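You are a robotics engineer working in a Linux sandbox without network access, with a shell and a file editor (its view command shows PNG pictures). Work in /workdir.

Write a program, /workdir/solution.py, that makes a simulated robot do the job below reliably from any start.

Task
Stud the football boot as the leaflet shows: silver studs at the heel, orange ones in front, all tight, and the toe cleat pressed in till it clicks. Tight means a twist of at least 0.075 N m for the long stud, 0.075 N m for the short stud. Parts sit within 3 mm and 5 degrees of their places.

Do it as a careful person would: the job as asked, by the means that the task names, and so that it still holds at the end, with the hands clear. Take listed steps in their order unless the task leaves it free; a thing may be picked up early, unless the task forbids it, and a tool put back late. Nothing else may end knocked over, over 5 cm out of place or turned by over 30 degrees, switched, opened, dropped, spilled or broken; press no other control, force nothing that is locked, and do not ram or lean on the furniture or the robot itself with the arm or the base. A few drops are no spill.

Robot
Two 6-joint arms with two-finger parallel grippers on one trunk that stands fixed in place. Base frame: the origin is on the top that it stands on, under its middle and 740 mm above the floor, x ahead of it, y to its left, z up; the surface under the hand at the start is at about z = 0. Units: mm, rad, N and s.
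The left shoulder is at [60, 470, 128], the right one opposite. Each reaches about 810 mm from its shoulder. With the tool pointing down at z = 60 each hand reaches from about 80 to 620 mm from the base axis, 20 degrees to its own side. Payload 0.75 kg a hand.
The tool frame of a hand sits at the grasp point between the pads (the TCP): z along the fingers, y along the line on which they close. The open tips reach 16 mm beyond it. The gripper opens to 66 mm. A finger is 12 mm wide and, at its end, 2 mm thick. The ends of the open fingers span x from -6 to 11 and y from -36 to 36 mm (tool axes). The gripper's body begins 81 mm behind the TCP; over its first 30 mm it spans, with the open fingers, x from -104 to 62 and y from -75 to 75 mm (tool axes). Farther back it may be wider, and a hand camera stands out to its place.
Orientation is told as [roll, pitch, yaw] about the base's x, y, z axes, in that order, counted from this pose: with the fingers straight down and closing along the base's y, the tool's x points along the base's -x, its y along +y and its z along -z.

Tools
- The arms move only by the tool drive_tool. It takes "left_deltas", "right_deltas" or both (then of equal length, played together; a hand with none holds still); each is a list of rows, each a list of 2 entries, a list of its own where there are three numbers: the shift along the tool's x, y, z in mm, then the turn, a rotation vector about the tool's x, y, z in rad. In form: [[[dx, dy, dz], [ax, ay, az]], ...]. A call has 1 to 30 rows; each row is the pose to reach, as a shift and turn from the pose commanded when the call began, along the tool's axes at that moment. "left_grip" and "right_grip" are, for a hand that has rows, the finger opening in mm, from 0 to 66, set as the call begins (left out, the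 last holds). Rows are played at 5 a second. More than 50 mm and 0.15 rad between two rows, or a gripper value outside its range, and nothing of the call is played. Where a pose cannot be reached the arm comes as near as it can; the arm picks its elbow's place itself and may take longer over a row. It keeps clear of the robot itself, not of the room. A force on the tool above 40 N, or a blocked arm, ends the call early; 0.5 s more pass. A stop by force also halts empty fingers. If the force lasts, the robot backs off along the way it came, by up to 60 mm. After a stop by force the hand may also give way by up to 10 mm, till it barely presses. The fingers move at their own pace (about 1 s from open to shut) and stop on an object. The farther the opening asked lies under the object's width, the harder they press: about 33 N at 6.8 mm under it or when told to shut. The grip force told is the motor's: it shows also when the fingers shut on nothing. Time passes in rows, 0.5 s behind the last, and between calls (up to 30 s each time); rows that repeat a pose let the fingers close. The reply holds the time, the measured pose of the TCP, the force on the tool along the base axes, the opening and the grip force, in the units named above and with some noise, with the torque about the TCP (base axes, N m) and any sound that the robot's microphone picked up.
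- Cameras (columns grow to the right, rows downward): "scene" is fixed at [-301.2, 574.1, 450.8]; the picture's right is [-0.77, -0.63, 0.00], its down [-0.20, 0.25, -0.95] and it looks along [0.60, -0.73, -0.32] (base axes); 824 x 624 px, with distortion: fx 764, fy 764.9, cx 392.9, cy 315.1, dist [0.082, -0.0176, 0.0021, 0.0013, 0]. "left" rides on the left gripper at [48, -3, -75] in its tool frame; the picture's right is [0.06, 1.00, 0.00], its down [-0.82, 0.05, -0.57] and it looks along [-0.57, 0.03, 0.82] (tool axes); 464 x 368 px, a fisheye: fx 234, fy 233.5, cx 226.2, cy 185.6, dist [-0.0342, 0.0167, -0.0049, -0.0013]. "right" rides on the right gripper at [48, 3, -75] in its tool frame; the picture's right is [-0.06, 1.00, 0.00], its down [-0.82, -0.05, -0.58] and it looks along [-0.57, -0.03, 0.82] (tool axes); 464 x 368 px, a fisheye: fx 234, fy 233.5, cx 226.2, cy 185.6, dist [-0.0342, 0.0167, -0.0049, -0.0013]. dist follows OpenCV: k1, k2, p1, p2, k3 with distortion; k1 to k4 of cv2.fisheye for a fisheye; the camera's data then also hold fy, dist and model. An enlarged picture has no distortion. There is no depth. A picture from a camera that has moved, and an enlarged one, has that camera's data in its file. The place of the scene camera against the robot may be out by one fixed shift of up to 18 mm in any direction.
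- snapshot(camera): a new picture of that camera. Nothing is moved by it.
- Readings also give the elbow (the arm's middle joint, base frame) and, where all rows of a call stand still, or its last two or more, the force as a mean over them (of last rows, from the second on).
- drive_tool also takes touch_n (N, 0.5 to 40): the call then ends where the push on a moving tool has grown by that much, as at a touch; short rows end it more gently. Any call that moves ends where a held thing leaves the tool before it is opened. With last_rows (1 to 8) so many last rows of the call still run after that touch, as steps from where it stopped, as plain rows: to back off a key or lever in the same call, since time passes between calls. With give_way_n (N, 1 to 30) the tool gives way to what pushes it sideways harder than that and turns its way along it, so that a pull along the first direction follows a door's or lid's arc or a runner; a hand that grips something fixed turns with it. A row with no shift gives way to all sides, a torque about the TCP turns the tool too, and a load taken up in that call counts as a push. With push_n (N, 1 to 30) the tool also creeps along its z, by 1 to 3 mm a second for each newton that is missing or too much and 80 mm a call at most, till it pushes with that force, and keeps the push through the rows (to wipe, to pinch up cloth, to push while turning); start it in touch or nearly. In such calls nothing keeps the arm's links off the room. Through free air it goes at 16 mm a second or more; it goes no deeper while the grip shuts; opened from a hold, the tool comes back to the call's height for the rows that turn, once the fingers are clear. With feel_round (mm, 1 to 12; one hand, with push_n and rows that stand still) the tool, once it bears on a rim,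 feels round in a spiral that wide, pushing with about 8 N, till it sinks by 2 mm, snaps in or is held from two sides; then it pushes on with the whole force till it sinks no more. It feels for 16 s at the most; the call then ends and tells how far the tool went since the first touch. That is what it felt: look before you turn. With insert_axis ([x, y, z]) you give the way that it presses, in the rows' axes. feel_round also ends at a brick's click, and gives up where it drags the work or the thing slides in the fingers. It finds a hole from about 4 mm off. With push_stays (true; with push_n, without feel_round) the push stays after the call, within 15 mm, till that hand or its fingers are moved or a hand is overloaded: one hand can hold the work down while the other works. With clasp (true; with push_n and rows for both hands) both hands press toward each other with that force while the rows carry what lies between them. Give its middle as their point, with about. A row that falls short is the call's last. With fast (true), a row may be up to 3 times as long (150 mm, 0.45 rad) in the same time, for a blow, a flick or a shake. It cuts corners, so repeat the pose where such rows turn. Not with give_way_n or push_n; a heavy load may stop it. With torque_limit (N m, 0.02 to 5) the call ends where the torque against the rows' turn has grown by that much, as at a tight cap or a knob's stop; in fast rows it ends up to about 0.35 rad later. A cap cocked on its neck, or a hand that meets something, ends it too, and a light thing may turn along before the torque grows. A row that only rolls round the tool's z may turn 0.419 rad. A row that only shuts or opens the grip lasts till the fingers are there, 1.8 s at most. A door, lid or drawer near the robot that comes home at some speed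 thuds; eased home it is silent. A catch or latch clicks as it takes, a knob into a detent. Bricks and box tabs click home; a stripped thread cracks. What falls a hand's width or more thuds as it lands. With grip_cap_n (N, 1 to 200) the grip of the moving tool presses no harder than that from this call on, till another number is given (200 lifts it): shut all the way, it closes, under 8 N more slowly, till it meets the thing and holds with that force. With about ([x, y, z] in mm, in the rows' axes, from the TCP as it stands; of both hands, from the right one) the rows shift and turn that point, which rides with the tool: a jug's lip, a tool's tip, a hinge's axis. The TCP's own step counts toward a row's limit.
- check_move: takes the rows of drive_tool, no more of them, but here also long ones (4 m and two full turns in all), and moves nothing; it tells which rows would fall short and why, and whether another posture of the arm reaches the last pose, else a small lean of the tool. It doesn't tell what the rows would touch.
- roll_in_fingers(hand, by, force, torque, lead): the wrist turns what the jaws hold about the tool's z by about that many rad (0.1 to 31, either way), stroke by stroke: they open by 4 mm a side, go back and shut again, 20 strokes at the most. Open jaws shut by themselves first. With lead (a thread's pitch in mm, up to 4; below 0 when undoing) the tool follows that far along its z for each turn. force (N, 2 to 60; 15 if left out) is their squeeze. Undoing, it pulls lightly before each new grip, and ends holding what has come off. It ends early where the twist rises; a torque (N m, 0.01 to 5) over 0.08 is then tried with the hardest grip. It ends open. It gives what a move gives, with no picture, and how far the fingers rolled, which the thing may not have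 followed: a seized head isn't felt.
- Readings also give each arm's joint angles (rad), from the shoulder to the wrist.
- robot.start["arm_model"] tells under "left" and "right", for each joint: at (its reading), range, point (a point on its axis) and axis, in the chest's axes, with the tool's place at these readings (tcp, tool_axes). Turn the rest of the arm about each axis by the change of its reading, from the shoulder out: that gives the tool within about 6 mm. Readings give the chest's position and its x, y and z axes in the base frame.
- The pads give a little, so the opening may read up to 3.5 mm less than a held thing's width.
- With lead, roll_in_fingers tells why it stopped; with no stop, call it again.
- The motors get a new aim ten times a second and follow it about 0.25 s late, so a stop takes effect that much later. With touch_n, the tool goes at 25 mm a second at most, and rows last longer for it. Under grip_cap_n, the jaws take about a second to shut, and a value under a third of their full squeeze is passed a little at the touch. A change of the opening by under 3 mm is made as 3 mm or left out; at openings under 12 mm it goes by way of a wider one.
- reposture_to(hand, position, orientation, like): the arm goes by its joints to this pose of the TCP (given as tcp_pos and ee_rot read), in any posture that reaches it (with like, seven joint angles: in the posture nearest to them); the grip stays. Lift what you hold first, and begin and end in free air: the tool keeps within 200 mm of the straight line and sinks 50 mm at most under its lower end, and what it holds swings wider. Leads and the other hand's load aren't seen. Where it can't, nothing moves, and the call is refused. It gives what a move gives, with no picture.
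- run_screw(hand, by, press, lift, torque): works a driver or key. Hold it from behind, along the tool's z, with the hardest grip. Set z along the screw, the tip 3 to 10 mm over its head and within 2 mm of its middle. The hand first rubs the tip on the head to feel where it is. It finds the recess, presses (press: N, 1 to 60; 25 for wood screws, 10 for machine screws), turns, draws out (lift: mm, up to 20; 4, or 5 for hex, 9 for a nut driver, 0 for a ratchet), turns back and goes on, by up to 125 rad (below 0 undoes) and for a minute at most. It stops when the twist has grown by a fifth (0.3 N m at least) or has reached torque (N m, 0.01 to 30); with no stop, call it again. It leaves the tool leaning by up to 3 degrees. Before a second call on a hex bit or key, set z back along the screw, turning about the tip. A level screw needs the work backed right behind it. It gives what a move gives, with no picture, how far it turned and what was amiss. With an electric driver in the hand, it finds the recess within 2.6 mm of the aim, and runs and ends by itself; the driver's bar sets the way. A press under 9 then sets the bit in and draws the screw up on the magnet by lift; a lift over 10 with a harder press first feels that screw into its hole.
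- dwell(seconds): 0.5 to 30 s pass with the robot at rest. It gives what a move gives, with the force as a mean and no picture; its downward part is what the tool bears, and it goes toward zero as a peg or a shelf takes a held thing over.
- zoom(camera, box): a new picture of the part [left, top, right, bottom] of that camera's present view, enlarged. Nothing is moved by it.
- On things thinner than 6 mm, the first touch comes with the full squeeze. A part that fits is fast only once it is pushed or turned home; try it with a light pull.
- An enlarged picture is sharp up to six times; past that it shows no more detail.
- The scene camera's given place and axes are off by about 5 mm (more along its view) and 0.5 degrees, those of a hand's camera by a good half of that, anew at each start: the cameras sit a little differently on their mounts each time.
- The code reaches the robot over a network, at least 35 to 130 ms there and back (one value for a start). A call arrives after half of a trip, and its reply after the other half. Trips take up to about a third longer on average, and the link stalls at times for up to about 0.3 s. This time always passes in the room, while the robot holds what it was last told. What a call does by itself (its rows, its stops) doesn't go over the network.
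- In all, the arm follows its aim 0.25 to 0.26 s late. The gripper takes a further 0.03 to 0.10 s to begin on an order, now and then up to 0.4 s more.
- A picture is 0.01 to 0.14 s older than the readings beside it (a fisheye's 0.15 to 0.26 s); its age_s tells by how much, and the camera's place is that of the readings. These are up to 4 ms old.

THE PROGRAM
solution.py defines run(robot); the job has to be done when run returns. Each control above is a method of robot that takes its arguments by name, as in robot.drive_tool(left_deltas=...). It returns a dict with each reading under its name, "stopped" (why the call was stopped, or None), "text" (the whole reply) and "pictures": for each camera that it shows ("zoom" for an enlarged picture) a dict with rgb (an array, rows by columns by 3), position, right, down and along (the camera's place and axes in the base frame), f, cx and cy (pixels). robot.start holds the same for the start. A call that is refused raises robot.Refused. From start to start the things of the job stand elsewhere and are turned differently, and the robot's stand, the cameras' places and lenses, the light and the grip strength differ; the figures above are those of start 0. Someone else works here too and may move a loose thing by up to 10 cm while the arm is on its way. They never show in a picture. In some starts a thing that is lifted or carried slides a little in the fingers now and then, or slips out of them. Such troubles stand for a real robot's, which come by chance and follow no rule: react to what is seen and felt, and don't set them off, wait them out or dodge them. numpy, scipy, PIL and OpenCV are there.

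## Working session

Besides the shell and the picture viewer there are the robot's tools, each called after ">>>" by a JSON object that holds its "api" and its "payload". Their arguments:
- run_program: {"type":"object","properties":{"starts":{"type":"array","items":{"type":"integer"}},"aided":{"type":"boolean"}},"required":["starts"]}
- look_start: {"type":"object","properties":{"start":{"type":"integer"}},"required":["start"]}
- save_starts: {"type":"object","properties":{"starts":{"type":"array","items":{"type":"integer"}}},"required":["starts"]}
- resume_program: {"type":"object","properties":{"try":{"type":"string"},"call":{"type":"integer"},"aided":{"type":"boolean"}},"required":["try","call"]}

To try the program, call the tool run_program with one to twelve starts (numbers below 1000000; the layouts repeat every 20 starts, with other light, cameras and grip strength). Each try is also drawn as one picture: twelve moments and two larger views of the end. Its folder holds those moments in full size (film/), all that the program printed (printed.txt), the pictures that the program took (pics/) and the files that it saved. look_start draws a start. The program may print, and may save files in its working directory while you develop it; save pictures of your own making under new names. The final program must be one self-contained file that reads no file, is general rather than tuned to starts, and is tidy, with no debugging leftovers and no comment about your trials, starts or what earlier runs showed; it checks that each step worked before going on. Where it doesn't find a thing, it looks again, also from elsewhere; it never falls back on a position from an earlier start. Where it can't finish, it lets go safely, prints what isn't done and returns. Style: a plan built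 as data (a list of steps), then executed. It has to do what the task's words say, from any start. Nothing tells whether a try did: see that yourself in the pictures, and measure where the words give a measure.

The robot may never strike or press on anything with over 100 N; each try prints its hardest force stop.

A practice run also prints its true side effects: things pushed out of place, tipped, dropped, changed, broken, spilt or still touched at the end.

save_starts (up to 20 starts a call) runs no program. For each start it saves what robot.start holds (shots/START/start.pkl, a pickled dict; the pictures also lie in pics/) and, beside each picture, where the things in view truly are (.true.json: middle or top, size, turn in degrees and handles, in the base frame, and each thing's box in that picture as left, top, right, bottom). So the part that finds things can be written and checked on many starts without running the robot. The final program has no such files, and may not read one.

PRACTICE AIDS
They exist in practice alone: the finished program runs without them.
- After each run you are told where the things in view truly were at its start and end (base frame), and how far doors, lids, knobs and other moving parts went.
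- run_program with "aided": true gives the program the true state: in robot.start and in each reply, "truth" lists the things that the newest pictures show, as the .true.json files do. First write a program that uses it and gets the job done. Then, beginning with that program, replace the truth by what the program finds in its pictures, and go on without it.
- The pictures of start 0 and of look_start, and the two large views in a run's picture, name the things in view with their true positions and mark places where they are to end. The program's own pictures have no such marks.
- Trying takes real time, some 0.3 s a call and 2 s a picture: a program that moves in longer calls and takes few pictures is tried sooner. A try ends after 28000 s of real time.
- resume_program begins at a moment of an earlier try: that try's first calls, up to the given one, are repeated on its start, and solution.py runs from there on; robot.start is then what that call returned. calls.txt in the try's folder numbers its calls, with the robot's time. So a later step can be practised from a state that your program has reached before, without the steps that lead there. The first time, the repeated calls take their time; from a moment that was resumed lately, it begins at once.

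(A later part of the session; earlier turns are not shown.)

View /workdir/pics/m.png

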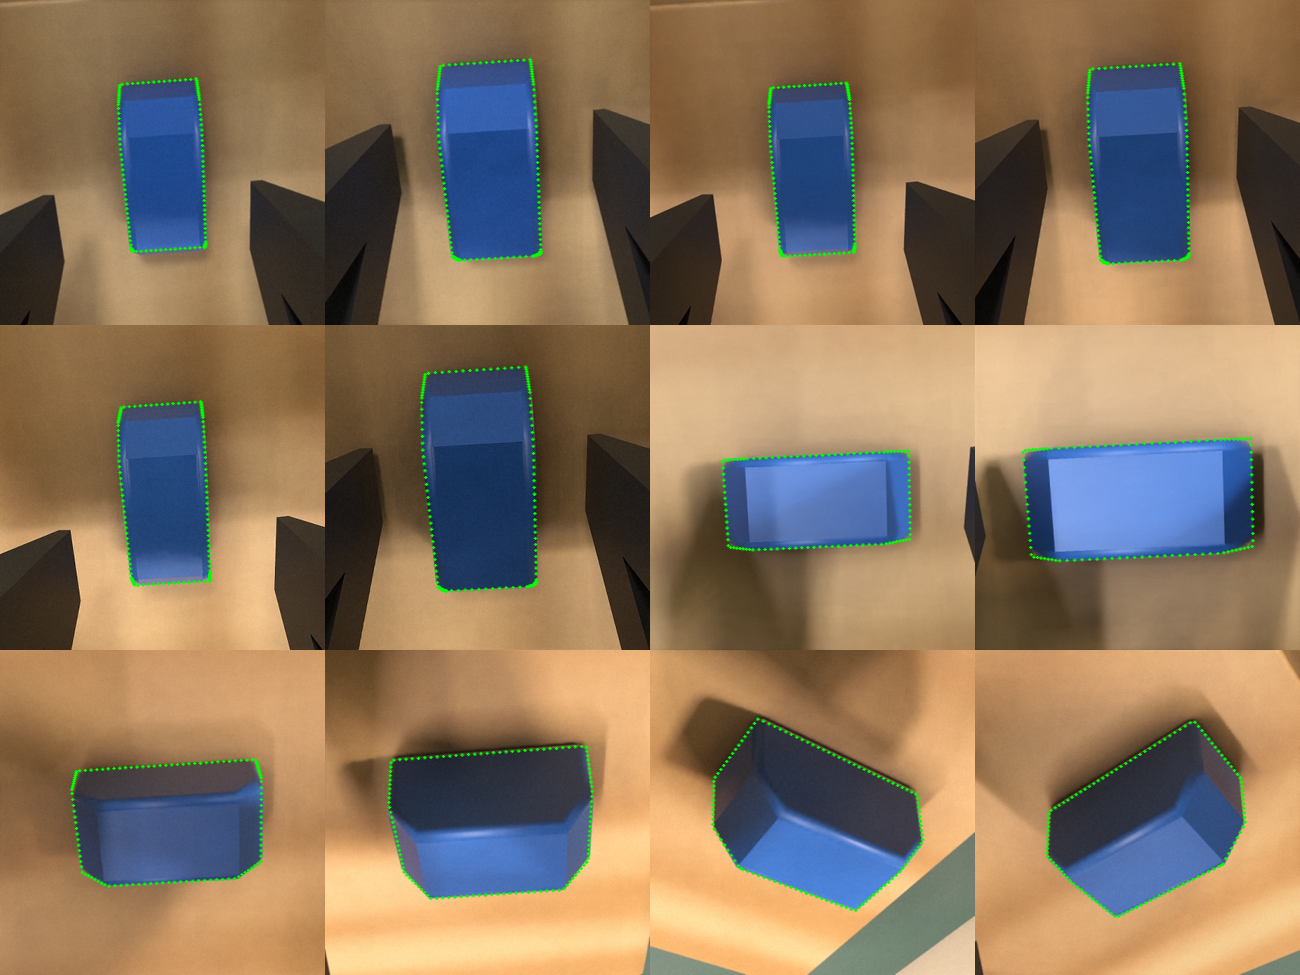

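```bash
cd /workdir && wc -l src/*.py && cat src/1_core.py
```

```text
  347 src/1_core.py
  168 src/2_things.py
  344 src/3_hands.py
  374 src/4_job.py
 1233 total
from copy import copy
from itertools import combinations, permutations
from typing import NamedTuple

import cv2
import numpy as np
from scipy.linalg import block_diag
from scipy.spatial import ConvexHull
from scipy.spatial.transform import Rotation

# ----------------------------------------------------------------- geometry

DOWN = np.diag([-1.0, 1.0, -1.0, 1.0])


def shift(x=0.0, y=0.0, z=0.0):
    T = np.eye(4)
    T[:3, 3] = x, y, z
    return T


def turn(x=0.0, y=0.0, z=0.0):
    T = np.eye(4)
    T[:3, :3] = cv2.Rodrigues(np.array([x, y, z], float))[0]
    return T


def pose_of(step):
    return shift(*step[:3]) @ turn(*step[3:])


def step_of(T):
    return np.r_[T[:3, 3], Rotation.from_matrix(T[:3, :3]).as_rotvec()]


def inverse(T):
    return np.linalg.inv(T)


def apply(T, points):
    return np.asarray(points, float) @ T[:3, :3].T + T[:3, 3]


def frame(axes, origin):
    u, _, vt = np.linalg.svd(np.array(axes, float).T)
    T = shift(*origin)
    T[:3, :3] = u @ vt
    return T


def unit(v):
    return v / np.linalg.norm(v, axis=-1, keepdims=True)


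def wrap(angle, period=2 * np.pi):
    return (angle + period / 2) % period - period / 2


def heading(T):
    return np.arctan2(T[1, 0], T[0, 0])


def circle(radius, z, count=36):
    a = np.arange(count) * 2 * np.pi / count
    return np.c_[radius * np.cos(a), radius * np.sin(a), np.full(count, z)]


def rectangle(half_x, half_y, z):
    return np.array([[half_x, half_y, z], [-half_x, half_y, z], [-half_x, -half_y, z], [half_x, -half_y, z]], float)


def spread_of(*sigmas):
    return np.diag(np.square(sigmas))


def eye_of(T):
    return inverse(T)[:3, 3]


class Solid:
    """A convex body."""

    def __init__(self, *points):
        hull = ConvexHull(np.vstack(points))
        self.points = hull.points[hull.vertices]
        self.planes = np.unique(hull.equations.round(5), axis=0)

    def moved(self, T):
        solid = copy(self)
        solid.points, solid.planes = apply(T, self.points), self.planes @ inverse(T)
        return solid

    def heights(self, points):
        return points @ self.planes[:, :3].T + self.planes[:, 3]

    def distance(self, points):
        return self.heights(points).max(-1)

    def hides(self, points, eye, margin):
        rate = (eye - points) @ self.planes[:, :3].T + 1e-9
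        crossing = (margin - self.heights(points)) / rate
        return np.where(rate < 0, crossing, 0).max(1) < np.where(rate > 0, crossing, 1).min(1)

    def outline(self, eye):
        along = unit(unit(self.points - eye).mean(0))
        right = unit(np.cross(along, [0.31, 0.93, 0.2]))
        seen = (self.points - eye) @ np.array([right, np.cross(along, right), along]).T
        return self.points[ConvexHull(seen[:, :2] / np.maximum(seen[:, 2:], 1e-3)).vertices[::-1]]


class Edges:
    """Points on a model's edges, each with its tangent and the colour change expected across it.

    Seen from the camera the inside lies to the left of the tangent. A colour of zero accepts any change.
    """

    def __init__(self, points=(), tangents=(), colours=(), tags=()):
        self.points, self.tangents, self.colours = (np.reshape(a, (-1, 3)) for a in (points, tangents, colours))
        self.tags = np.array(tags, int)

    @staticmethod
    def along(corners, colour=(0, 0, 0), spacing=1.0, tag=0, closed=True):
        corners = np.asarray(corners, float)
        path = np.vstack([corners, corners[:1]]) if closed else corners
        sides = np.diff(path, axis=0)
        ends = np.r_[0, np.cumsum(np.linalg.norm(sides, axis=1))]
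        count = max(1, int(round(ends[-1] / spacing)))
        at = (np.arange(count) + 0.5) * ends[-1] / count
        i = np.searchsorted(ends, at) - 1
        tangents = unit(sides[i])
        return Edges(path[i] + tangents * (at - ends[i])[:, None], tangents, [colour] * count, [tag] * count)

    def __add__(self, other):
        return Edges(*(np.concatenate([getattr(self, k), getattr(other, k)])
                       for k in ("points", "tangents", "colours", "tags")))

    def __len__(self):
        return len(self.tags)

    def only(self, keep):
        return Edges(self.points[keep], self.tangents[keep], self.colours[keep], self.tags[keep])

    def moved(self, T):
        return Edges(apply(T, self.points), self.tangents @ T[:3, :3].T, self.colours, self.tags)

    def unhidden(self, solids, eye, margin):
        keep = np.ones(len(self), bool)
        for solid in solids:
            keep &= ~solid.hides(self.points, eye, margin)
        return self.only(keep)


# ----------------------------------------------------------------- pictures

class Picture:
    def __init__(self, data):
        self.rgb = np.asarray(data["rgb"], np.float32)
        self.focal = np.array([data["f"], data.get("fy", data["f"])], float)
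        self.centre = np.array([data["cx"], data["cy"]], float)
        self.fisheye = np.array(data["dist"], float) if data.get("model") == "fisheye" else None
        self.read_pose = frame([data["right"], data["down"], data["along"]], data["position"])

    def pixels(self, points):
        xy, z = points[..., :2], points[..., 2:]
        if self.fisheye is None:
            return xy / np.maximum(z, 1e-3) * self.focal + self.centre
        r = np.linalg.norm(xy, axis=-1, keepdims=True) + 1e-9
        angle = np.minimum(np.arctan2(r, z), 1.4)
        return xy / r * angle * np.polyval([*self.fisheye[::-1], 1], angle ** 2) * self.focal + self.centre

    def inside(self, uv, border=3):
        size = np.array(self.rgb.shape[1::-1])
        ok = ((uv >= border) & (uv <= size - 1 - border)).all(-1)
        if self.fisheye is not None:
            ok &= np.linalg.norm(uv - self.centre, axis=-1) < 0.49 * size[0] - border
        return ok

    def sample(self, uv):
        uv = uv.astype(np.float32)
        return cv2.remap(self.rgb, uv[..., 0], uv[..., 1], cv2.INTER_LINEAR)

    def top_view(self, T, centre, half, pitch):
        """The picture laid out on the level plane through centre, and the place of each of its cells."""
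        steps = np.arange(-half, half + pitch / 2, pitch)
        grid = np.stack(np.broadcast_arrays(steps[None, :], steps[:, None], 0.0), -1) + centre
        uv = self.pixels(apply(T, grid))
        return self.sample(uv) * self.inside(uv)[..., None], grid

    def in_view(self, edges, T):
        return edges.only(self.inside(self.pixels(apply(T, edges.points))))

    def project(self, edges, T):
        uv = self.pixels(apply(T, edges.points))
        tangent = unit(self.pixels(apply(T, edges.points + 0.1 * edges.tangents)) - uv + 1e-12)
        return uv, tangent, np.c_[-tangent[:, 1], tangent[:, 0]]

    def search(self, edges, T, spread, stride):
        """Try the steps that the prior allows, stride px apart, for the few that lay the edges best on the picture."""
        edges = self.in_view(edges, T)
        if len(edges) < 6:
            return [np.zeros(6)]
        edges = edges.only(slice(None, None, len(edges) // 200 + 1))
        uv, _, normals = self.project(edges, T)
        root = np.linalg.cholesky(spread + 1e-12 * np.eye(6))
        moves = np.array([self.pixels(apply(T @ pose_of(0.01 * step), edges.points)) - uv for step in root.T]) * 100
        modes, sizes, _ = np.linalg.svd(moves.reshape(6, -1) / np.sqrt(len(uv)), full_matrices=False)
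        counts = np.minimum(3 * sizes[:4] / stride, (28, 28, 6, 2)).astype(int)
        cells = np.stack(np.meshgrid(*[np.arange(-n, n + 1) for n in counts]), -1).reshape(-1, 4)
        tries = (cells * stride / sizes[:4] @ modes[:, :4].T).astype(np.float32)
        cells, tries = (a[np.linalg.norm(tries, axis=1) < 3.5] for a in (cells, tries))
        sharp = cv2.GaussianBlur(self.rgb, (0, 0), 0.7 * stride) - cv2.GaussianBlur(self.rgb, (0, 0), 2 * stride)
        slopes = np.stack([np.gradient(sharp, axis=1), np.gradient(sharp, axis=0)], -1) * 3 * stride
        score = -0.004 * len(uv) * (tries ** 2).sum(1)
        for place, normal, colour, move in zip(uv, normals, edges.colours, moves.transpose(1, 0, 2)):
            u, v = np.clip(np.rint(place + tries @ move).astype(int), 0, np.array(sharp.shape[1::-1]) - 1).T
            change = slopes[v, u] @ normal
            response = change @ colour if colour.any() else np.sqrt((change ** 2).mean(1))
            score += np.tanh(np.maximum(response, -3) / 15)
        steps = []
        while len(steps) < 3 and np.isfinite(score).any():
            steps.append(root @ tries[score.argmax()])
            score[np.linalg.norm(cells - cells[score.argmax()], axis=1) < 2.5] = -np.inf
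        return steps

    def trace(self, edges, T, reach):
        """Search across each model edge for the picture's edge: its place, normal and strength."""
        uv, tangent, normal = self.project(edges, T)
        offsets = np.arange(-reach - 3, reach + 3.01, 0.5)
        line = uv[:, None] + normal[:, None] * offsets[None, :, None]
        profile = sum(self.sample(line + k * tangent[:, None]) for k in (-1, 0, 1)) / 3
        slope = 2 * np.gradient(cv2.GaussianBlur(profile, (9, 1), 1.6), axis=1)
        response = np.where(edges.colours.any(1)[:, None], np.einsum("nsc,nc->ns", slope, edges.colours),
                            np.sqrt((slope ** 2).mean(2)))
        peak = (response >= np.roll(response, 1, 1)) & (response > np.roll(response, -1, 1)) & (response > 0)
        merit = np.where(peak & (np.abs(offsets) <= reach), response * np.exp(-(offsets / reach) ** 2), 0)
        best, rows = np.clip(merit.argmax(1), 1, len(offsets) - 2), np.arange(len(uv))
        a, b, c = (response[rows, best + k] for k in (-1, 0, 1))
        found = offsets[best] + 0.5 * np.clip(0.5 * (a - c) / np.minimum(a - 2 * b + c, -1e-6), -0.5, 0.5)
        strength = np.where((merit.max(1) > 0) & self.inside(uv), b, 0)
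        return uv + normal * found[:, None], normal, strength

    def settle(self, points, found, normal, trust, T, spread, step, tolerances, tags=None, bloom=0.7):
        """The step of the pose T that brings model points onto lines of the picture, its covariance, the misses.

        Light and blur move an edge, so all lines of one tag may lie off by a common amount (about bloom px).
        """
        groups = np.zeros((len(points), 0)) if tags is None else tags[:, None] == np.unique(tags)
        prior = block_diag(np.linalg.inv(spread), np.eye(groups.shape[1]) * 10 / bloom ** 2)
        x = np.r_[step, np.zeros(groups.shape[1])]

        def misses(s):
            return ((self.pixels(apply(T @ pose_of(s), points)) - found) * normal).sum(1) + groups @ x[6:]
        for tolerance in tolerances:
            miss = misses(x[:6])
            J = np.column_stack([(misses(x[:6] + d) - miss) / d.sum() for d in np.diag([1e-2] * 3 + [1e-4] * 3)]
                                + [groups])
            weight = trust / (1 + (miss / tolerance) ** 2) ** 2
            information = prior + J.T @ (J * weight[:, None])
            x = x - np.linalg.solve(information, prior @ x + J.T @ (weight * miss))
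        return x[:6], np.linalg.inv(information)[:6, :6], misses(x[:6])

    def fit(self, model, T, spread, reaches, step=np.zeros(6), noise=1.0, bloom=0.7):
        """Fit the pose T @ pose_of(step) to the edges that model(pose) lists; spread is the step's prior."""
        result = Fit(step, spread, Edges(), np.zeros(0, bool))
        for reach in reaches:
            pose = T @ pose_of(result.step)
            edges = self.in_view(model(pose), pose)
            if len(edges) < 6:
                return Fit(step, spread, Edges(), np.zeros(0, bool))
            found, normal, strength = self.trace(edges, pose, reach)
            trust = np.clip(strength / 4 - 0.25, 0, 1) / noise ** 2
            *solution, miss = self.settle(edges.points, found, normal, trust, T, spread, result.step,
                                          reach * np.array([1.5, 0.7, 0.4]), edges.tags, bloom)
            result = Fit(*solution, edges, (np.abs(miss) < noise) & (strength > 2))
        return result

    def match(self, model, T, spread, bloom=0.7):
        """Search widely, fit each find and keep the best."""
        stride, reaches, noise = (3.5, (7, 4, 3), 1.5) if self.fisheye is None else (1.5, (4, 2.5, 2), 0.8)
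        fits = [self.fit(model, T, spread, reaches, step, noise, bloom)
                for step in self.search(model(T), T, spread, stride)]
        return max(fits, key=lambda fit: fit.share() - 0.004 * fit.step @ np.linalg.solve(spread, fit.step))


class Fit(NamedTuple):
    step: np.ndarray
    spread: np.ndarray
    edges: Edges
    met: np.ndarray

    def share(self, tag=None):
        """The part of the edges in view (of one tag) that the picture shows where the model has them."""
        chosen = self.met if tag is None else self.met[self.edges.tags == tag]
        return chosen.sum() / max(len(chosen), 12)


# ----------------------------------------------------------------- arms

JOINTS = [0, 1, 3, 4, 5, 6]


class Kinematics:
    """An arm's joints, from the shoulder out. The last one counts as the tool turns about its z."""

    def __init__(self, start, side):
        model = start["arm_model"][side]
        chest = frame(start["chest axes"], start["chest position"])
        self.home = chest @ frame(model["tool_axes"], model["tcp"])
        self.points = apply(chest, model["point"])[JOINTS]
        axes = unit(np.array(model["axis"])[JOINTS] @ chest[:3, :3].T)
        self.sense = np.r_[np.ones(5), np.sign(axes[5] @ self.home[:3, 2])]
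        self.axes = axes * self.sense[:, None]
        self.zero = np.array(model["at"])[JOINTS] * self.sense
        self.limits = np.sort(np.array(model["range"])[JOINTS] * self.sense[:, None])

    def chain(self, q):
        """The tool's pose and each joint's point and axis."""
        T, points, axes = np.eye(4), [], []
        for point, axis, angle in zip(self.points, self.axes, q - self.zero):
            points.append(apply(T, point))
            axes.append(T[:3, :3] @ axis)
            link = turn(*(axis * angle))
            link[:3, 3] = point - link[:3, :3] @ point
            T = T @ link
        return T @ self.home, np.array(points), np.array(axes)

    def forward(self, q):
        return self.chain(q)[0]

    def twists(self, q, T):
        """How the hand moves for each joint, as steps in the frame T."""
        _, points, axes = self.chain(q)
        R = T[:3, :3]
        return np.vstack([(np.cross(axes, T[:3, 3] - points) @ R).T, (axes @ R).T])

    def solve(self, goal, seed):
        """Joint angles near the seed that reach the goal, or None."""
        q = np.array(seed, float)
        for _ in range(40):
            T = self.forward(q)
            error = step_of(inverse(T) @ goal)
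            if np.abs(error[:3]).max() < 1e-3 and np.abs(error[3:]).max() < 1e-5:
                return q
            dq = np.linalg.lstsq(self.twists(q, T), error, rcond=None)[0]
            q += dq * min(1.0, 0.5 / np.abs(dq).max())
            q[2] = max(q[2], 0.05)
        return None
```

```bash
cd /workdir && cat src/2_things.py
```

```text
# ----------------------------------------------------------------- things

UNKNOWN, KNOWN, LOOSE, STANDING, FAST, CHECKED = "unknown", "known", "loose", "standing", "fast", "checked"


class Shape:
    """A stud or the cleat. Its frame lies under the middle of its head, z up; the shank reaches below."""

    def __init__(self, solids, shank, grips, turns, colour=(0, 0, 0), creases=()):
        self.solids, self.shank, self.colour, self.creases = solids, shank, colour, creases
        self.grips, self.turns = grips, turns
        self.depth = -shank.points[:, 2].min()

    def edges(self, eye, spacing=0.6, tag=0):
        edges = sum((Edges.along(solid.outline(eye), self.colour, spacing, tag) for solid in self.solids), Edges())
        edges = edges.only(np.array([~solid.hides(edges.points, 2 * edges.points - eye, -0.1)
                                     for solid in self.solids]).all(0))
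        for corners in self.creases:
            edges += Edges.along(corners, spacing=spacing, tag=tag + 1, closed=len(corners) > 2)
        return edges.unhidden(self.solids, eye, -0.1)


def hexagon(z):
    return circle(16 / np.sqrt(3), z, 6)


HEX_GRIPS = {16.0: np.arange(6) * np.pi / 3}
ANY_TURN = np.arange(24) * np.pi / 12
THREAD = Solid(circle(2.5, 0, 8), circle(2.5, -7, 8))
COLLAR = Solid(hexagon(0), hexagon(9))
LONG_STUD = Shape([COLLAR, Solid(circle(7.9, 9), circle(6.4, 16))], THREAD, HEX_GRIPS, ANY_TURN,
                  creases=[hexagon(9), circle(6.4, 16), *np.stack([hexagon(0), hexagon(9)], 1)])
SHORT_STUD = Shape([COLLAR, Solid(circle(7.9, 9), circle(6.4, 12))], THREAD, HEX_GRIPS, ANY_TURN, colour=(-0.7, 1, 0))
CLEAT = Shape([Solid(rectangle(11.8, 5.1, 0), rectangle(12.25, 5.55, 0.6), rectangle(12.25, 5.55, 9.6),
                     rectangle(8.6, 5.55, 14.3), rectangle(8.6, 4.9, 15))],
              Solid(rectangle(9, 3.5, 0), rectangle(9, 3.5, -5)),
              {11.1: (0, np.pi), 24.5: (-np.pi / 2, np.pi / 2)}, (0, np.pi), colour=(0.7, 0, -0.7))

# Places on the boot: x toward the toe, z = 0 on top of the sockets.
SOCKETS = np.array([[-96.7, 20.9, 0], [-96.7, -21.1, 0], [21.85, 30.55, 0], [21.85, -31.45, 0],
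                    [71.3, 27.4, 0], [71.3, -34.6, 0]])
SLOT = shift(111.1, -6.6, -2.9) @ turn(0, 0, np.pi / 2)
HEEL_SEATS, FRONT_SEATS = [shift(*place) for place in SOCKETS[:2]], [shift(*place) for place in SOCKETS[2:]]
SOLE = -8.2
BOOT_HEIGHT = 163.0


class Boot:
    CONES = [Solid(circle(9, 0) + place, circle(13.2, SOLE) + place) for place in SOCKETS]
    HEEL = [[-137, 12], [-125, 30], [-100, 39], [-10, 42], [-10, -39], [-100, -41], [-125, -30], [-137, -12]]
    FRONT = [[-20, 41], [35, 50], [65, 49], [100, 37], [125, 20], [138, -6], [125, -32], [100, -47], [65, -54],
             [20, -49], [-20, -38]]
    BODY = [Solid(*[np.c_[half, np.full(len(half), z)] for z in (SOLE, -BOOT_HEIGHT)]) for half in (HEEL, FRONT)]
    SOLIDS = BODY + CONES + [Solid(rectangle(130, 60, 20 - BOOT_HEIGHT), rectangle(130, 60, -BOOT_HEIGHT))]
    name, bloom = "boot", 1.5

    def __init__(self):
        self.pose, self.state = shift(260, 0, BOOT_HEIGHT), UNKNOWN

    def focus(self, side):
        return self.pose[:3, 3]

    def edges(self, eye):
        edges = Edges.along(apply(SLOT, rectangle(11.7, 5.7, 0)), (-0.6, -0.6, -0.6), 1.5, tag=2)
        edges += Edges.along(apply(SLOT, rectangle(10.65, 4.65, 0)), (0.6, 0.6, 0.6), 1.5, tag=3)
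        for place, cone in zip(SOCKETS, self.CONES):
            spacing = np.linalg.norm(eye - place) / 110
            edges += Edges.along(circle(5.1, 0) + place, (0, 0, 1), spacing)
            edges += Edges.along(cone.outline(eye), (0.7, 0, -1), 1.5 * spacing, tag=1)
        return edges.unhidden(self.CONES, eye, -0.1)

    @staticmethod
    def marks(picture, T):
        """Places on the sole's level that look like an empty socket or an orange stud."""
        view, grid = picture.top_view(T, np.zeros(3), 330, 1.0)
        dy, dx = np.mgrid[-9:10, -9:10]
        radius, angle = np.hypot(dx, dy), np.arctan2(dy, dx)

        def mean(image, mask):
            return cv2.filter2D(image, -1, (mask / mask.sum()).astype(np.float32))
        blue = view[..., 2]
        core = mean(blue, radius < 3.5)
        rim = np.min([mean(blue, (radius > 5.6) & (radius < 7.8) & (np.cos(angle - a) > 0.87))
                      for a in np.arange(8) * np.pi / 4], 0)
        score = np.maximum((rim - core) / (rim + core + 30), cv2.GaussianBlur(orange(view).astype(np.float32), (0, 0), 6))
        peaks = (score == cv2.dilate(score, np.ones((15, 15)))) & (score > 0.33)
        return grid[peaks][np.argsort(-score[peaks])[:12]]

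    def guesses(self, picture, T):
        """Where the boot may be: lists of points on it and of the points on the old level that they appear at."""
        marks = self.marks(picture, T)
        seen, model = marks[:, 0] + 1j * marks[:, 1], SOCKETS[:, 0] + 1j * SOCKETS[:, 1]
        found = {}
        for s0, s1 in permutations(seen, 2):
            for m0, m1 in combinations(model, 2):
                factor = (s1 - s0) / (m1 - m0)
                apart = np.abs((factor * (model - m0) + s0)[:, None] - seen)
                near = apart.min(1) < 8
                if 0.82 < abs(factor) < 1.2 and near.sum() >= 3:
                    key = tuple(np.flatnonzero(near)), tuple(apart.argmin(1)[near])
                    found[key] = (1 - (apart.min(1)[near] / 9) ** 2).sum()
        return [(SOCKETS[list(i)], marks[list(j)]) for i, j in sorted(found, key=found.get, reverse=True)[:4]]


BLOCK_TOP = 20.0
BLOCKS = {"left": (np.array([0.0, 215.0, 0.0]), 60.0, 25.0), "right": (np.array([-10.0, -232.5, 0.0]), 80.0, 47.5)}


class Kit:
    """The mat with its two wooden blocks."""

    SOLIDS = [Solid(rectangle(x, y, 0) + middle, rectangle(x, y, BLOCK_TOP) + middle) for middle, x, y in BLOCKS.values()]
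    SOLIDS.append(Solid(rectangle(120, 300, 0), rectangle(120, 300, 6)))
    name, bloom = "kit board", 0.7

    def __init__(self):
        self.pose, self.state = shift(270, 0, 0), UNKNOWN

    def focus(self, side):
        return apply(self.pose, BLOCKS[side][0] + [0, 0, BLOCK_TOP])

    def edges(self, eye):
        middle, half_x, half_y = BLOCKS["left" if eye[1] > 0 else "right"]
        mat = Edges.along(rectangle(120, 300, 6), (1, 0, 0), 8.0, tag=1)
        turned_away = np.cross(mat.tangents, eye - mat.points)[:, 2] > 0
        return (Edges.along(rectangle(half_x, half_y, BLOCK_TOP) + middle, (-1, 0, 0), 3.0)
                + mat.only(turned_away & (np.linalg.norm(mat.points - middle, axis=1) < 200)))

    def guesses(self, picture, T):
        middle, half_x, half_y = BLOCKS["left" if eye_of(T)[1] > 0 else "right"]
        view, grid = picture.top_view(T, middle + [0, 0, BLOCK_TOP], 300, 2.0)
        warmth = np.clip((view[..., 0] - view[..., 1]) / (view.sum(2) + 60) / 0.06, -1, 1)
        dy, dx = np.mgrid[-52:53, -52:53] * 2.0
        best = (0.0,)
        for angle in np.radians(np.arange(-40, 41, 4)):
            along, across = dx * np.cos(angle) + dy * np.sin(angle), dy * np.cos(angle) - dx * np.sin(angle)
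            out = np.maximum(np.abs(along) - half_x, np.abs(across) - half_y)
            wood, mat = (out < 0) & (out > -14), (out > 0) & (out < 14)
            score = cv2.filter2D(warmth, -1, (wood / wood.sum() - mat / mat.sum()).astype(np.float32) / 2,
                                 borderType=cv2.BORDER_CONSTANT)
            best = max(best, (score.max(), angle, score.argmax()))
        if best[0] < 0.45:
            return []
        corners = rectangle(half_x, half_y, 0)
        return [(corners + middle + [0, 0, BLOCK_TOP],
                 apply(turn(0, 0, best[1]), corners) + grid.reshape(-1, 3)[best[2]])]


def orange(rgb):
    return rgb[..., 0] > 1.8 * rgb[..., 1] + 15


class Part:
    """A loose part, the thing or hand that holds it, and the seats on the boot that it is meant for."""

    def __init__(self, name, shape, kit, hole, seats):
        self.name, self.shape, self.seats = name, shape, seats
        self.holder, self.local = kit, shift(*hole, BLOCK_TOP)
        self.state, self.seat, self.width = LOOSE, None, None

    @property
    def pose(self):
        return self.holder.pose @ self.local

    def solids(self):
        return [solid.moved(self.pose) for solid in self.shape.solids]
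```

```bash
cd /workdir && cat src/3_hands.py
```

```text
# ----------------------------------------------------------------- hands

class Setback(Exception):
    """A check failed; the step has to be taken up again."""


TIP = np.array([0.0, 0.0, 16.0])
FINGERTIP = np.array([[12.2, 12.9, -9], [7.3, 1.55, 16], [7.3, -0.1, 16], [-2.7, -0.1, 16], [-11.8, 2.4, -9]])
PAD_MIDDLE = 2.3
STILL = [[0.0, 0.0, 0.0], [0.0, 0.0, 0.0]]
WRIST = np.array([0.0, 0.0, -200.0])
REACH = 597.0


def finger_solids(gap):
    sections = ((16, (-2.7, 7.3), (0, 1.6)), (-9, (-11.8, 12.2), (1.5, 13)), (-45, (-27, 27), (2, 22)),
                (-67, (-21, 21), (3, 22)))
    return [Solid([[x, side * (gap / 2 + y), z] for z, xs, ys in sections for x in xs for y in ys]) for side in (1, -1)]


def finger_edges(gap):
    """The outline of both fingertips as the hand's camera sees it."""
    edges = Edges()
    for side in (1, -1):
        corners = ((FINGERTIP + [0, gap / 2, 0]) * [1, side, 1])[::side]
        for a, b in zip(corners, corners[1:]):
            trim = 0.3 * unit(b - a)
            edges += Edges.along([a + trim, b - trim], (0.6, 0.6, 0.6), 0.4 if a[2] == b[2] else 2.0, closed=False)
    return edges


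def box_points(*spans):
    axes = [np.linspace(low, high, int((high - low) / 14) + 2) for low, high in spans]
    return np.stack(np.meshgrid(*axes), -1).reshape(-1, 3)


HAND_BODY = np.vstack([box_points((-12, 12), (-30, 30), (-25, -9)), box_points((-27, 27), (-42, 42), (-67, -45)),
                       box_points((-31, 31), (-75, 75), (-111, -67)), box_points((30, 62), (-12, 12), (-111, -71)),
                       box_points((-118, -40), (-22, 22), (-145, -95)), box_points((-40, 40), (-40, 40), (-230, -111))])


class Hand:
    def __init__(self, robot, side):
        self.robot, self.side = robot, side
        self.arm = Kinematics(robot.start, side)
        self.shoulder = self.arm.points[1]
        self.bias = np.zeros(12)
        self.note(robot.start)
        self.last_seen = self.q
        self.aim = self.arm.forward(self.q)
        self.lens = Picture(robot.start["pictures"][side])
        self.mount = inverse(self.aim) @ self.lens.read_pose
        self.name, self.state = side + " hand", UNKNOWN

    def note(self, reply):
        read = shift(*reply[self.side + "_tcp_pos"])
        read[:3, :3] = Rotation.from_euler("xyz", reply[self.side + "_ee_rot"]).as_matrix()
        joints = np.array(reply[self.side + "_joint angles"])[JOINTS] * self.arm.sense
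        q = self.arm.solve(read @ DOWN, joints)
        self.q = q if q is not None and np.abs(q - joints).max() < 0.02 else joints
        self.gap = reply[self.side + "_finger_gap"]
        self.reply = reply

    @property
    def offset(self):
        return self.bias[:6] + self.bias[6:]

    @property
    def pose(self):
        return self.arm.forward(self.q + self.offset)

    def joints_for(self, pose, seed):
        q = self.arm.solve(pose, seed + self.offset)
        return None if q is None else q - self.offset

    def stretch(self, pose):
        return np.linalg.norm(apply(pose, WRIST) - self.shoulder)

    def posture(self, pose, margin=0.12):
        """Joint readings for a pose in the arm's usual posture, or None where it is out of range."""
        if self.stretch(pose) > REACH + 4:
            return None
        toward, home = apply(pose, WRIST) - self.shoulder, self.arm.home[:3, 3] - self.shoulder
        seed = self.arm.zero.copy()
        seed[0] += wrap(np.arctan2(toward[1], toward[0]) - np.arctan2(home[1], home[0])) * self.arm.axes[0, 2]
        seed[1:5] = 0.2, 1.3, 0.0, 1.6
        T, _, axes = self.arm.chain(seed)
        seed[5] += Rotation.from_matrix(pose[:3, :3] @ T[:3, :3].T).as_rotvec() @ axes[5]
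        q = self.joints_for(pose, seed)
        if q is None:
            return None
        q[5] = wrap(q[5])
        within = (q > self.arm.limits[:, 0] + margin) & (q < self.arm.limits[:, 1] - margin)
        return q if within.all() and q[4] > 0.35 and q[2] > 0.35 else None

    def drawn_in(self, pose):
        """The pose, shifted level toward the shoulder as far as the arm's length demands."""
        arm = apply(pose, WRIST) - self.shoulder
        over = np.linalg.norm(arm[:2]) - np.sqrt(max(REACH ** 2 - arm[2] ** 2, 0))
        return shift(*-unit(arm[:2]) * max(over, 0)) @ pose

    def send(self, rows, grip=None, **options):
        """One call of the drive. The rows count from the commanded pose, which is kept track of."""
        options[self.side + "_deltas"] = rows
        if grip is not None:
            options[self.side + "_grip"] = float(grip)
        self.note(self.robot.drive_tool(**options))
        self.aim = self.aim @ pose_of(np.ravel(rows[-1]))
        if self.reply["stopped"] or "push_n" in options:
            self.aim = self.arm.forward(self.q)
        return self.reply["stopped"]

    def grip(self, opening, rows=2):
        self.send([STILL] * rows, opening)

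    def drive(self, aims, **options):
        """Play joint aims as rows, in as many calls as they need."""
        poses = [self.aim]
        for q in aims:
            start = poses[-1]
            step = step_of(inverse(start) @ self.arm.forward(q))
            parts = int(max(np.linalg.norm(step[:3]) / 48, np.linalg.norm(step[3:]) / 0.145)) + 1
            poses += [start @ pose_of(step * (k + 1) / parts) for k in range(parts)]
        for first in range(1, len(poses), 30):
            steps = [step_of(inverse(self.aim) @ pose) for pose in poses[first:first + 30]]
            stopped = self.send([step.reshape(2, 3).tolist() for step in steps], **options)
            if stopped:
                raise Setback(stopped)

    def play(self, q):
        """How far each joint stays behind its aim; the shoulder's friction grows with the load."""
        arm = apply(self.arm.forward(q), WRIST) - self.shoulder
        return np.array([2.5, max(0.045 * np.linalg.norm(arm[:2]), 14), 9.0, 3.5, 5.0, 2.5]) * 1e-3

    def follow(self, path, free=True, **options):
        """Go along joint readings. Each joint is led by its play, which is taken back at the end."""
        aims, start, last, lead = [], self.q, self.q, np.zeros(6)
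        for q in path:
            moving = np.abs(q - last) > 6e-4
            lead = np.where(moving, np.sign(q - last) * self.play(q), lead)
            last = np.where(moving, q, last)
            aims.append(q + lead)
        self.drive(aims + [aims[-1]] * (1 + (len(path) > 1)) + [path[-1]], **options)
        if free:
            miss = self.q - path[-1]
            telling = (np.abs(miss) > self.play(self.q)) | (np.abs(self.q - start) > 0.15)
            self.aim = self.arm.forward(path[-1] + np.where(telling, 0.7, 0.3) * miss)

    def line(self, goal, stride=25.0, seed=None):
        path = [self.q if seed is None else seed]
        start = self.arm.forward(path[0] + self.offset)
        step = step_of(inverse(start) @ goal)
        count = int(max(np.linalg.norm(step[:3]) / stride, np.linalg.norm(step[3:]) / 0.1)) + 1
        for k in range(1, count + 1):
            path.append(self.joints_for(start @ pose_of(step * k / count), path[-1]))
            if path[-1] is None or (path[-1] < self.arm.limits[:, 0]).any() or (path[-1] > self.arm.limits[:, 1]).any():
                raise Setback("a pose is out of reach")
        return path[1:]

    def move(self, goal, stride=25.0, **options):
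        self.follow(self.line(goal, stride), **options)

    def miss(self, goal):
        return apply(self.pose, TIP) - apply(goal, TIP)

    def settle(self, goal, within):
        """Move, and correct by the readings till the fingertips are that near."""
        for _ in range(4):
            turned = np.linalg.norm(step_of(inverse(self.pose) @ goal)[3:])
            if np.linalg.norm(self.miss(goal) * [1, 1, 0.7]) < within and turned < 0.04:
                break
            self.move(goal, 12.0)

    def roll(self, to, rate=0.41, wait=2, sink=0.0, **options):
        """Turn only the wrist's last joint, after some rows of waiting for the fingers."""
        angle = to - self.q[5] - step_of(inverse(self.arm.forward(self.q)) @ self.aim)[5]
        count = min(int(abs(angle) / rate) + 1, 29 - wait)
        rows = [[[0.0, 0.0, sink * k / count], [0.0, 0.0, angle * k / count]] for k in range(1, count + 1)]
        return self.send([STILL] * wait + rows + rows[-1:], **options)

    def picture(self, around=None, size=45):
        """A picture of the hand's camera, enlarged around a point of the tool frame if one is given."""
        if around is None:
            return Picture(self.robot.snapshot(camera=self.side)["pictures"][self.side])
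        centre = self.lens.pixels(apply(inverse(self.mount), around))
        u, v = np.clip(centre, size, np.array(self.lens.rgb.shape[1::-1]) - size).astype(int).tolist()
        box = [u - size, v - size, u + size, v + size]
        return Picture(self.robot.zoom(camera=self.side, box=box)["pictures"]["zoom"])

    def calibrate(self):
        """Find where the camera sits on the hand, from the outline of the open fingertips."""
        edges = finger_edges(self.gap).moved(shift(*-TIP))
        T = inverse(self.mount) @ shift(*TIP)
        spread = spread_of(3, 3, 3, 0.005, 0.005, 0.005)
        fit = self.picture().match(lambda pose: edges, T, spread, 0.5)
        shares = [fit.share()]
        for side in (1, -1):
            T = T @ pose_of(fit.step)
            picture = self.picture(apply(self.mount @ T, [2, side * self.gap / 2, -8]))
            fit = picture.fit(lambda pose: edges, T, fit.spread + spread * 0.05 * (side > 0), (9, 5, 3), noise=1.5)
            shares.append(fit.share())
        if min(shares) < 0.7:
            return False
        self.mount = shift(*TIP) @ inverse(T @ pose_of(fit.step))
        return True


# ----------------------------------------------------------------- what is where

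class World:
    """The parts, and a Kalman filter over each arm's joint offsets (lasting and passing) and the boot's and kit's pose."""

    PASSING = np.array([0.004, 0.008, 0.008, 0.008, 0.008, 0.008])

    def __init__(self, robot):
        self.left, self.right = self.hands = Hand(robot, "left"), Hand(robot, "right")
        self.boot, self.kit = self.things = Boot(), Kit()
        self.states = {self.left: slice(0, 12), self.right: slice(12, 24), self.boot: slice(24, 30), self.kit: slice(30, 36)}
        arm = [0.015, 0.025, 0.025, 0.04, 0.04, 0.04, *self.PASSING]
        self.spread = spread_of(*arm, *arm, 0, 0, 1.5, 0.02, 0.02, 0, 0, 0, 0.3, 0.002, 0.002, 0)
        self.parts = [Part("silver stud", LONG_STUD, self.kit, (x, 215), HEEL_SEATS) for x in (-30, 30)]
        self.parts += [Part("orange stud", SHORT_STUD, self.kit, (x, y), FRONT_SEATS)
                       for y in (-260, -205) for x in (-10, 45)]
        self.parts += [Part("toe cleat", CLEAT, self.kit, (-65, -232.5), [SLOT])]

    def held(self, hand):
        return next((part for part in self.parts if part.holder is hand), None)

    def loosen(self, thing, shift_mm, turn_rad, tilt=0.1):
        state = self.states[thing]
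        tilt *= thing is self.boot
        self.spread[state, state] += spread_of(shift_mm, shift_mm, tilt * min(shift_mm, 10), tilt * min(turn_rad, 0.1),
                                               tilt * min(turn_rad, 0.1), turn_rad)

    def age(self, hand):
        travel = np.abs(hand.q - hand.last_seen) @ [1, 1, 1, 0.5, 0.5, 0.15]
        keep = np.exp(-travel / 0.8 - 0.01)
        passing = slice(self.states[hand].start + 6, self.states[hand].stop)
        hand.bias[6:] *= keep
        self.spread[passing] *= keep
        self.spread[:, passing] *= keep
        self.spread[passing, passing] += spread_of(*self.PASSING) * (1 - keep ** 2)
        hand.last_seen = hand.q

    def predict(self, hand, thing):
        """The thing's pose before the hand's camera, its covariance, and how it depends on the filter's state."""
        H = np.zeros((6, 36))
        H[:, self.states[thing]] = np.eye(6)
        H[:, self.states[hand]] = np.tile(-hand.arm.twists(hand.q + hand.offset, thing.pose), 2)
        return inverse(hand.pose @ hand.mount) @ thing.pose, H @ self.spread @ H.T, H

    def absorb(self, hand, thing, fit):
        T, S, H = self.predict(hand, thing)
        seen = T @ pose_of(fit.step)
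        gain = self.spread @ H.T @ np.linalg.inv(S)
        self.spread = self.spread - gain @ (S - fit.spread) @ gain.T
        for _ in range(3):
            change = gain @ step_of(inverse(self.predict(hand, thing)[0]) @ seen)
            for each in self.hands:
                each.bias += change[self.states[each]]
            for each in self.things:
                each.pose = each.pose @ pose_of(change[self.states[each]])

    def visible(self, hand, thing):
        """The model of a thing's edges, less those that the fingers or other things hide."""
        to_camera = inverse(hand.pose @ hand.mount)
        near = [solid.moved(inverse(hand.mount)) for solid in finger_solids(hand.gap)]
        near += [solid.moved(to_camera) for part in self.parts if part.holder is hand for solid in part.solids()]
        if thing is self.kit and self.boot.state == KNOWN:
            near += [solid.moved(to_camera @ self.boot.pose) for solid in Boot.BODY]
        own = {part: [solid.moved(part.local) for solid in part.shape.solids + [part.shape.shank]]
               for part in self.parts if part.holder is thing}

        def model(pose):
            eye = eye_of(pose)
            edges = thing.edges(eye).unhidden(sum(own.values(), []), eye, 1.5)
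            for part in own:
                distance = np.linalg.norm(eye - part.local[:3, 3])
                if any(part.shape.colour) and part.state != STANDING and distance < 330:
                    outline = part.shape.edges(apply(inverse(part.local), eye), distance / 90, tag=4).moved(part.local)
                    edges += outline.unhidden([own[other][0] for other in own if other is not part], eye, 1.5)
            return edges.moved(pose).unhidden(near, np.zeros(3), 0.8).moved(inverse(pose))
        return model

    def track(self, hand, thing, picture, least=0.6):
        """Correct the thing's place and the arm's offsets by a picture; False if it is not where it was."""
        self.age(hand)
        T, S, _ = self.predict(hand, thing)
        fit = picture.match(self.visible(hand, thing), T, S, thing.bloom)
        if fit.share() < least or fit.met.sum() < 15:
            return False
        self.absorb(hand, thing, fit)
        return True

    def find(self, hand, thing, picture):
        """Look for the thing anywhere in a picture."""
        self.age(hand)
        old_pose, old_spread = thing.pose, self.spread.copy()
        old_view = self.predict(hand, thing)[0]
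        self.loosen(thing, 40, 0.3)
        best = (35, None)
        for points, seen in thing.guesses(picture, old_view):
            a, b = (p[:, 0] + 1j * p[:, 1] for p in (points, seen))
            angle = np.angle(np.vdot(a - a.mean(), b - b.mean()))
            thing.pose = old_pose @ shift(*seen.mean(0)) @ turn(0, 0, angle) @ shift(*-points.mean(0))
            T, S, _ = self.predict(hand, thing)
            step, rough, _ = picture.settle(np.repeat(points, 2, 0), np.repeat(picture.pixels(apply(old_view, seen)), 2, 0),
                                            np.tile(np.eye(2), (len(points), 1)), 0.05, T, S, np.zeros(6), (50, 20, 10))
            model = self.visible(hand, thing)
            start = T @ pose_of(step)
            step = step_of(pose_of(step) @ pose_of(picture.search(model(start), start, rough, 1.5)[0]))
            fit = picture.fit(model, T, S, (4, 3, 2.5, 2), step, 0.8, thing.bloom)
            merit = fit.met.sum() - (~fit.met).sum()
            if fit.share() > 0.7 and merit > best[0]:
                best = merit, thing.pose, fit
        if best[1] is None:
            thing.pose, self.spread = old_pose, old_spread
            return False
        thing.pose = best[1]
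        self.absorb(hand, thing, best[2])
        thing.state = KNOWN
        return True

    def measure(self, hand, part, picture, spread):
        """Fit a part to an enlarged picture. Gives its pose in its holder's frame, and the share of edges met."""
        fingers = [solid.moved(inverse(hand.mount)) for solid in finger_solids(hand.gap)]

        def model(pose):
            return part.shape.edges(eye_of(pose)).moved(pose).unhidden(fingers, np.zeros(3), 0.4).moved(inverse(pose))
        fit = picture.match(model, inverse(hand.pose @ hand.mount) @ part.pose, spread)
        return part.local @ pose_of(fit.step), fit.share()

    def clearance(self, pose, but=None):
        """How far the hand's body stays from everything else."""
        points = apply(pose, HAND_BODY)
        gaps = [points[:, 2].min() - 6]
        for thing in self.things:
            local = apply(inverse(thing.pose), points)
            gaps += [solid.distance(local).min() for solid in thing.SOLIDS]
        gaps += [solid.distance(points).min() for part in self.parts
                 if part is not but and part.holder not in self.hands for solid in part.solids()]
        return min(gaps)
```

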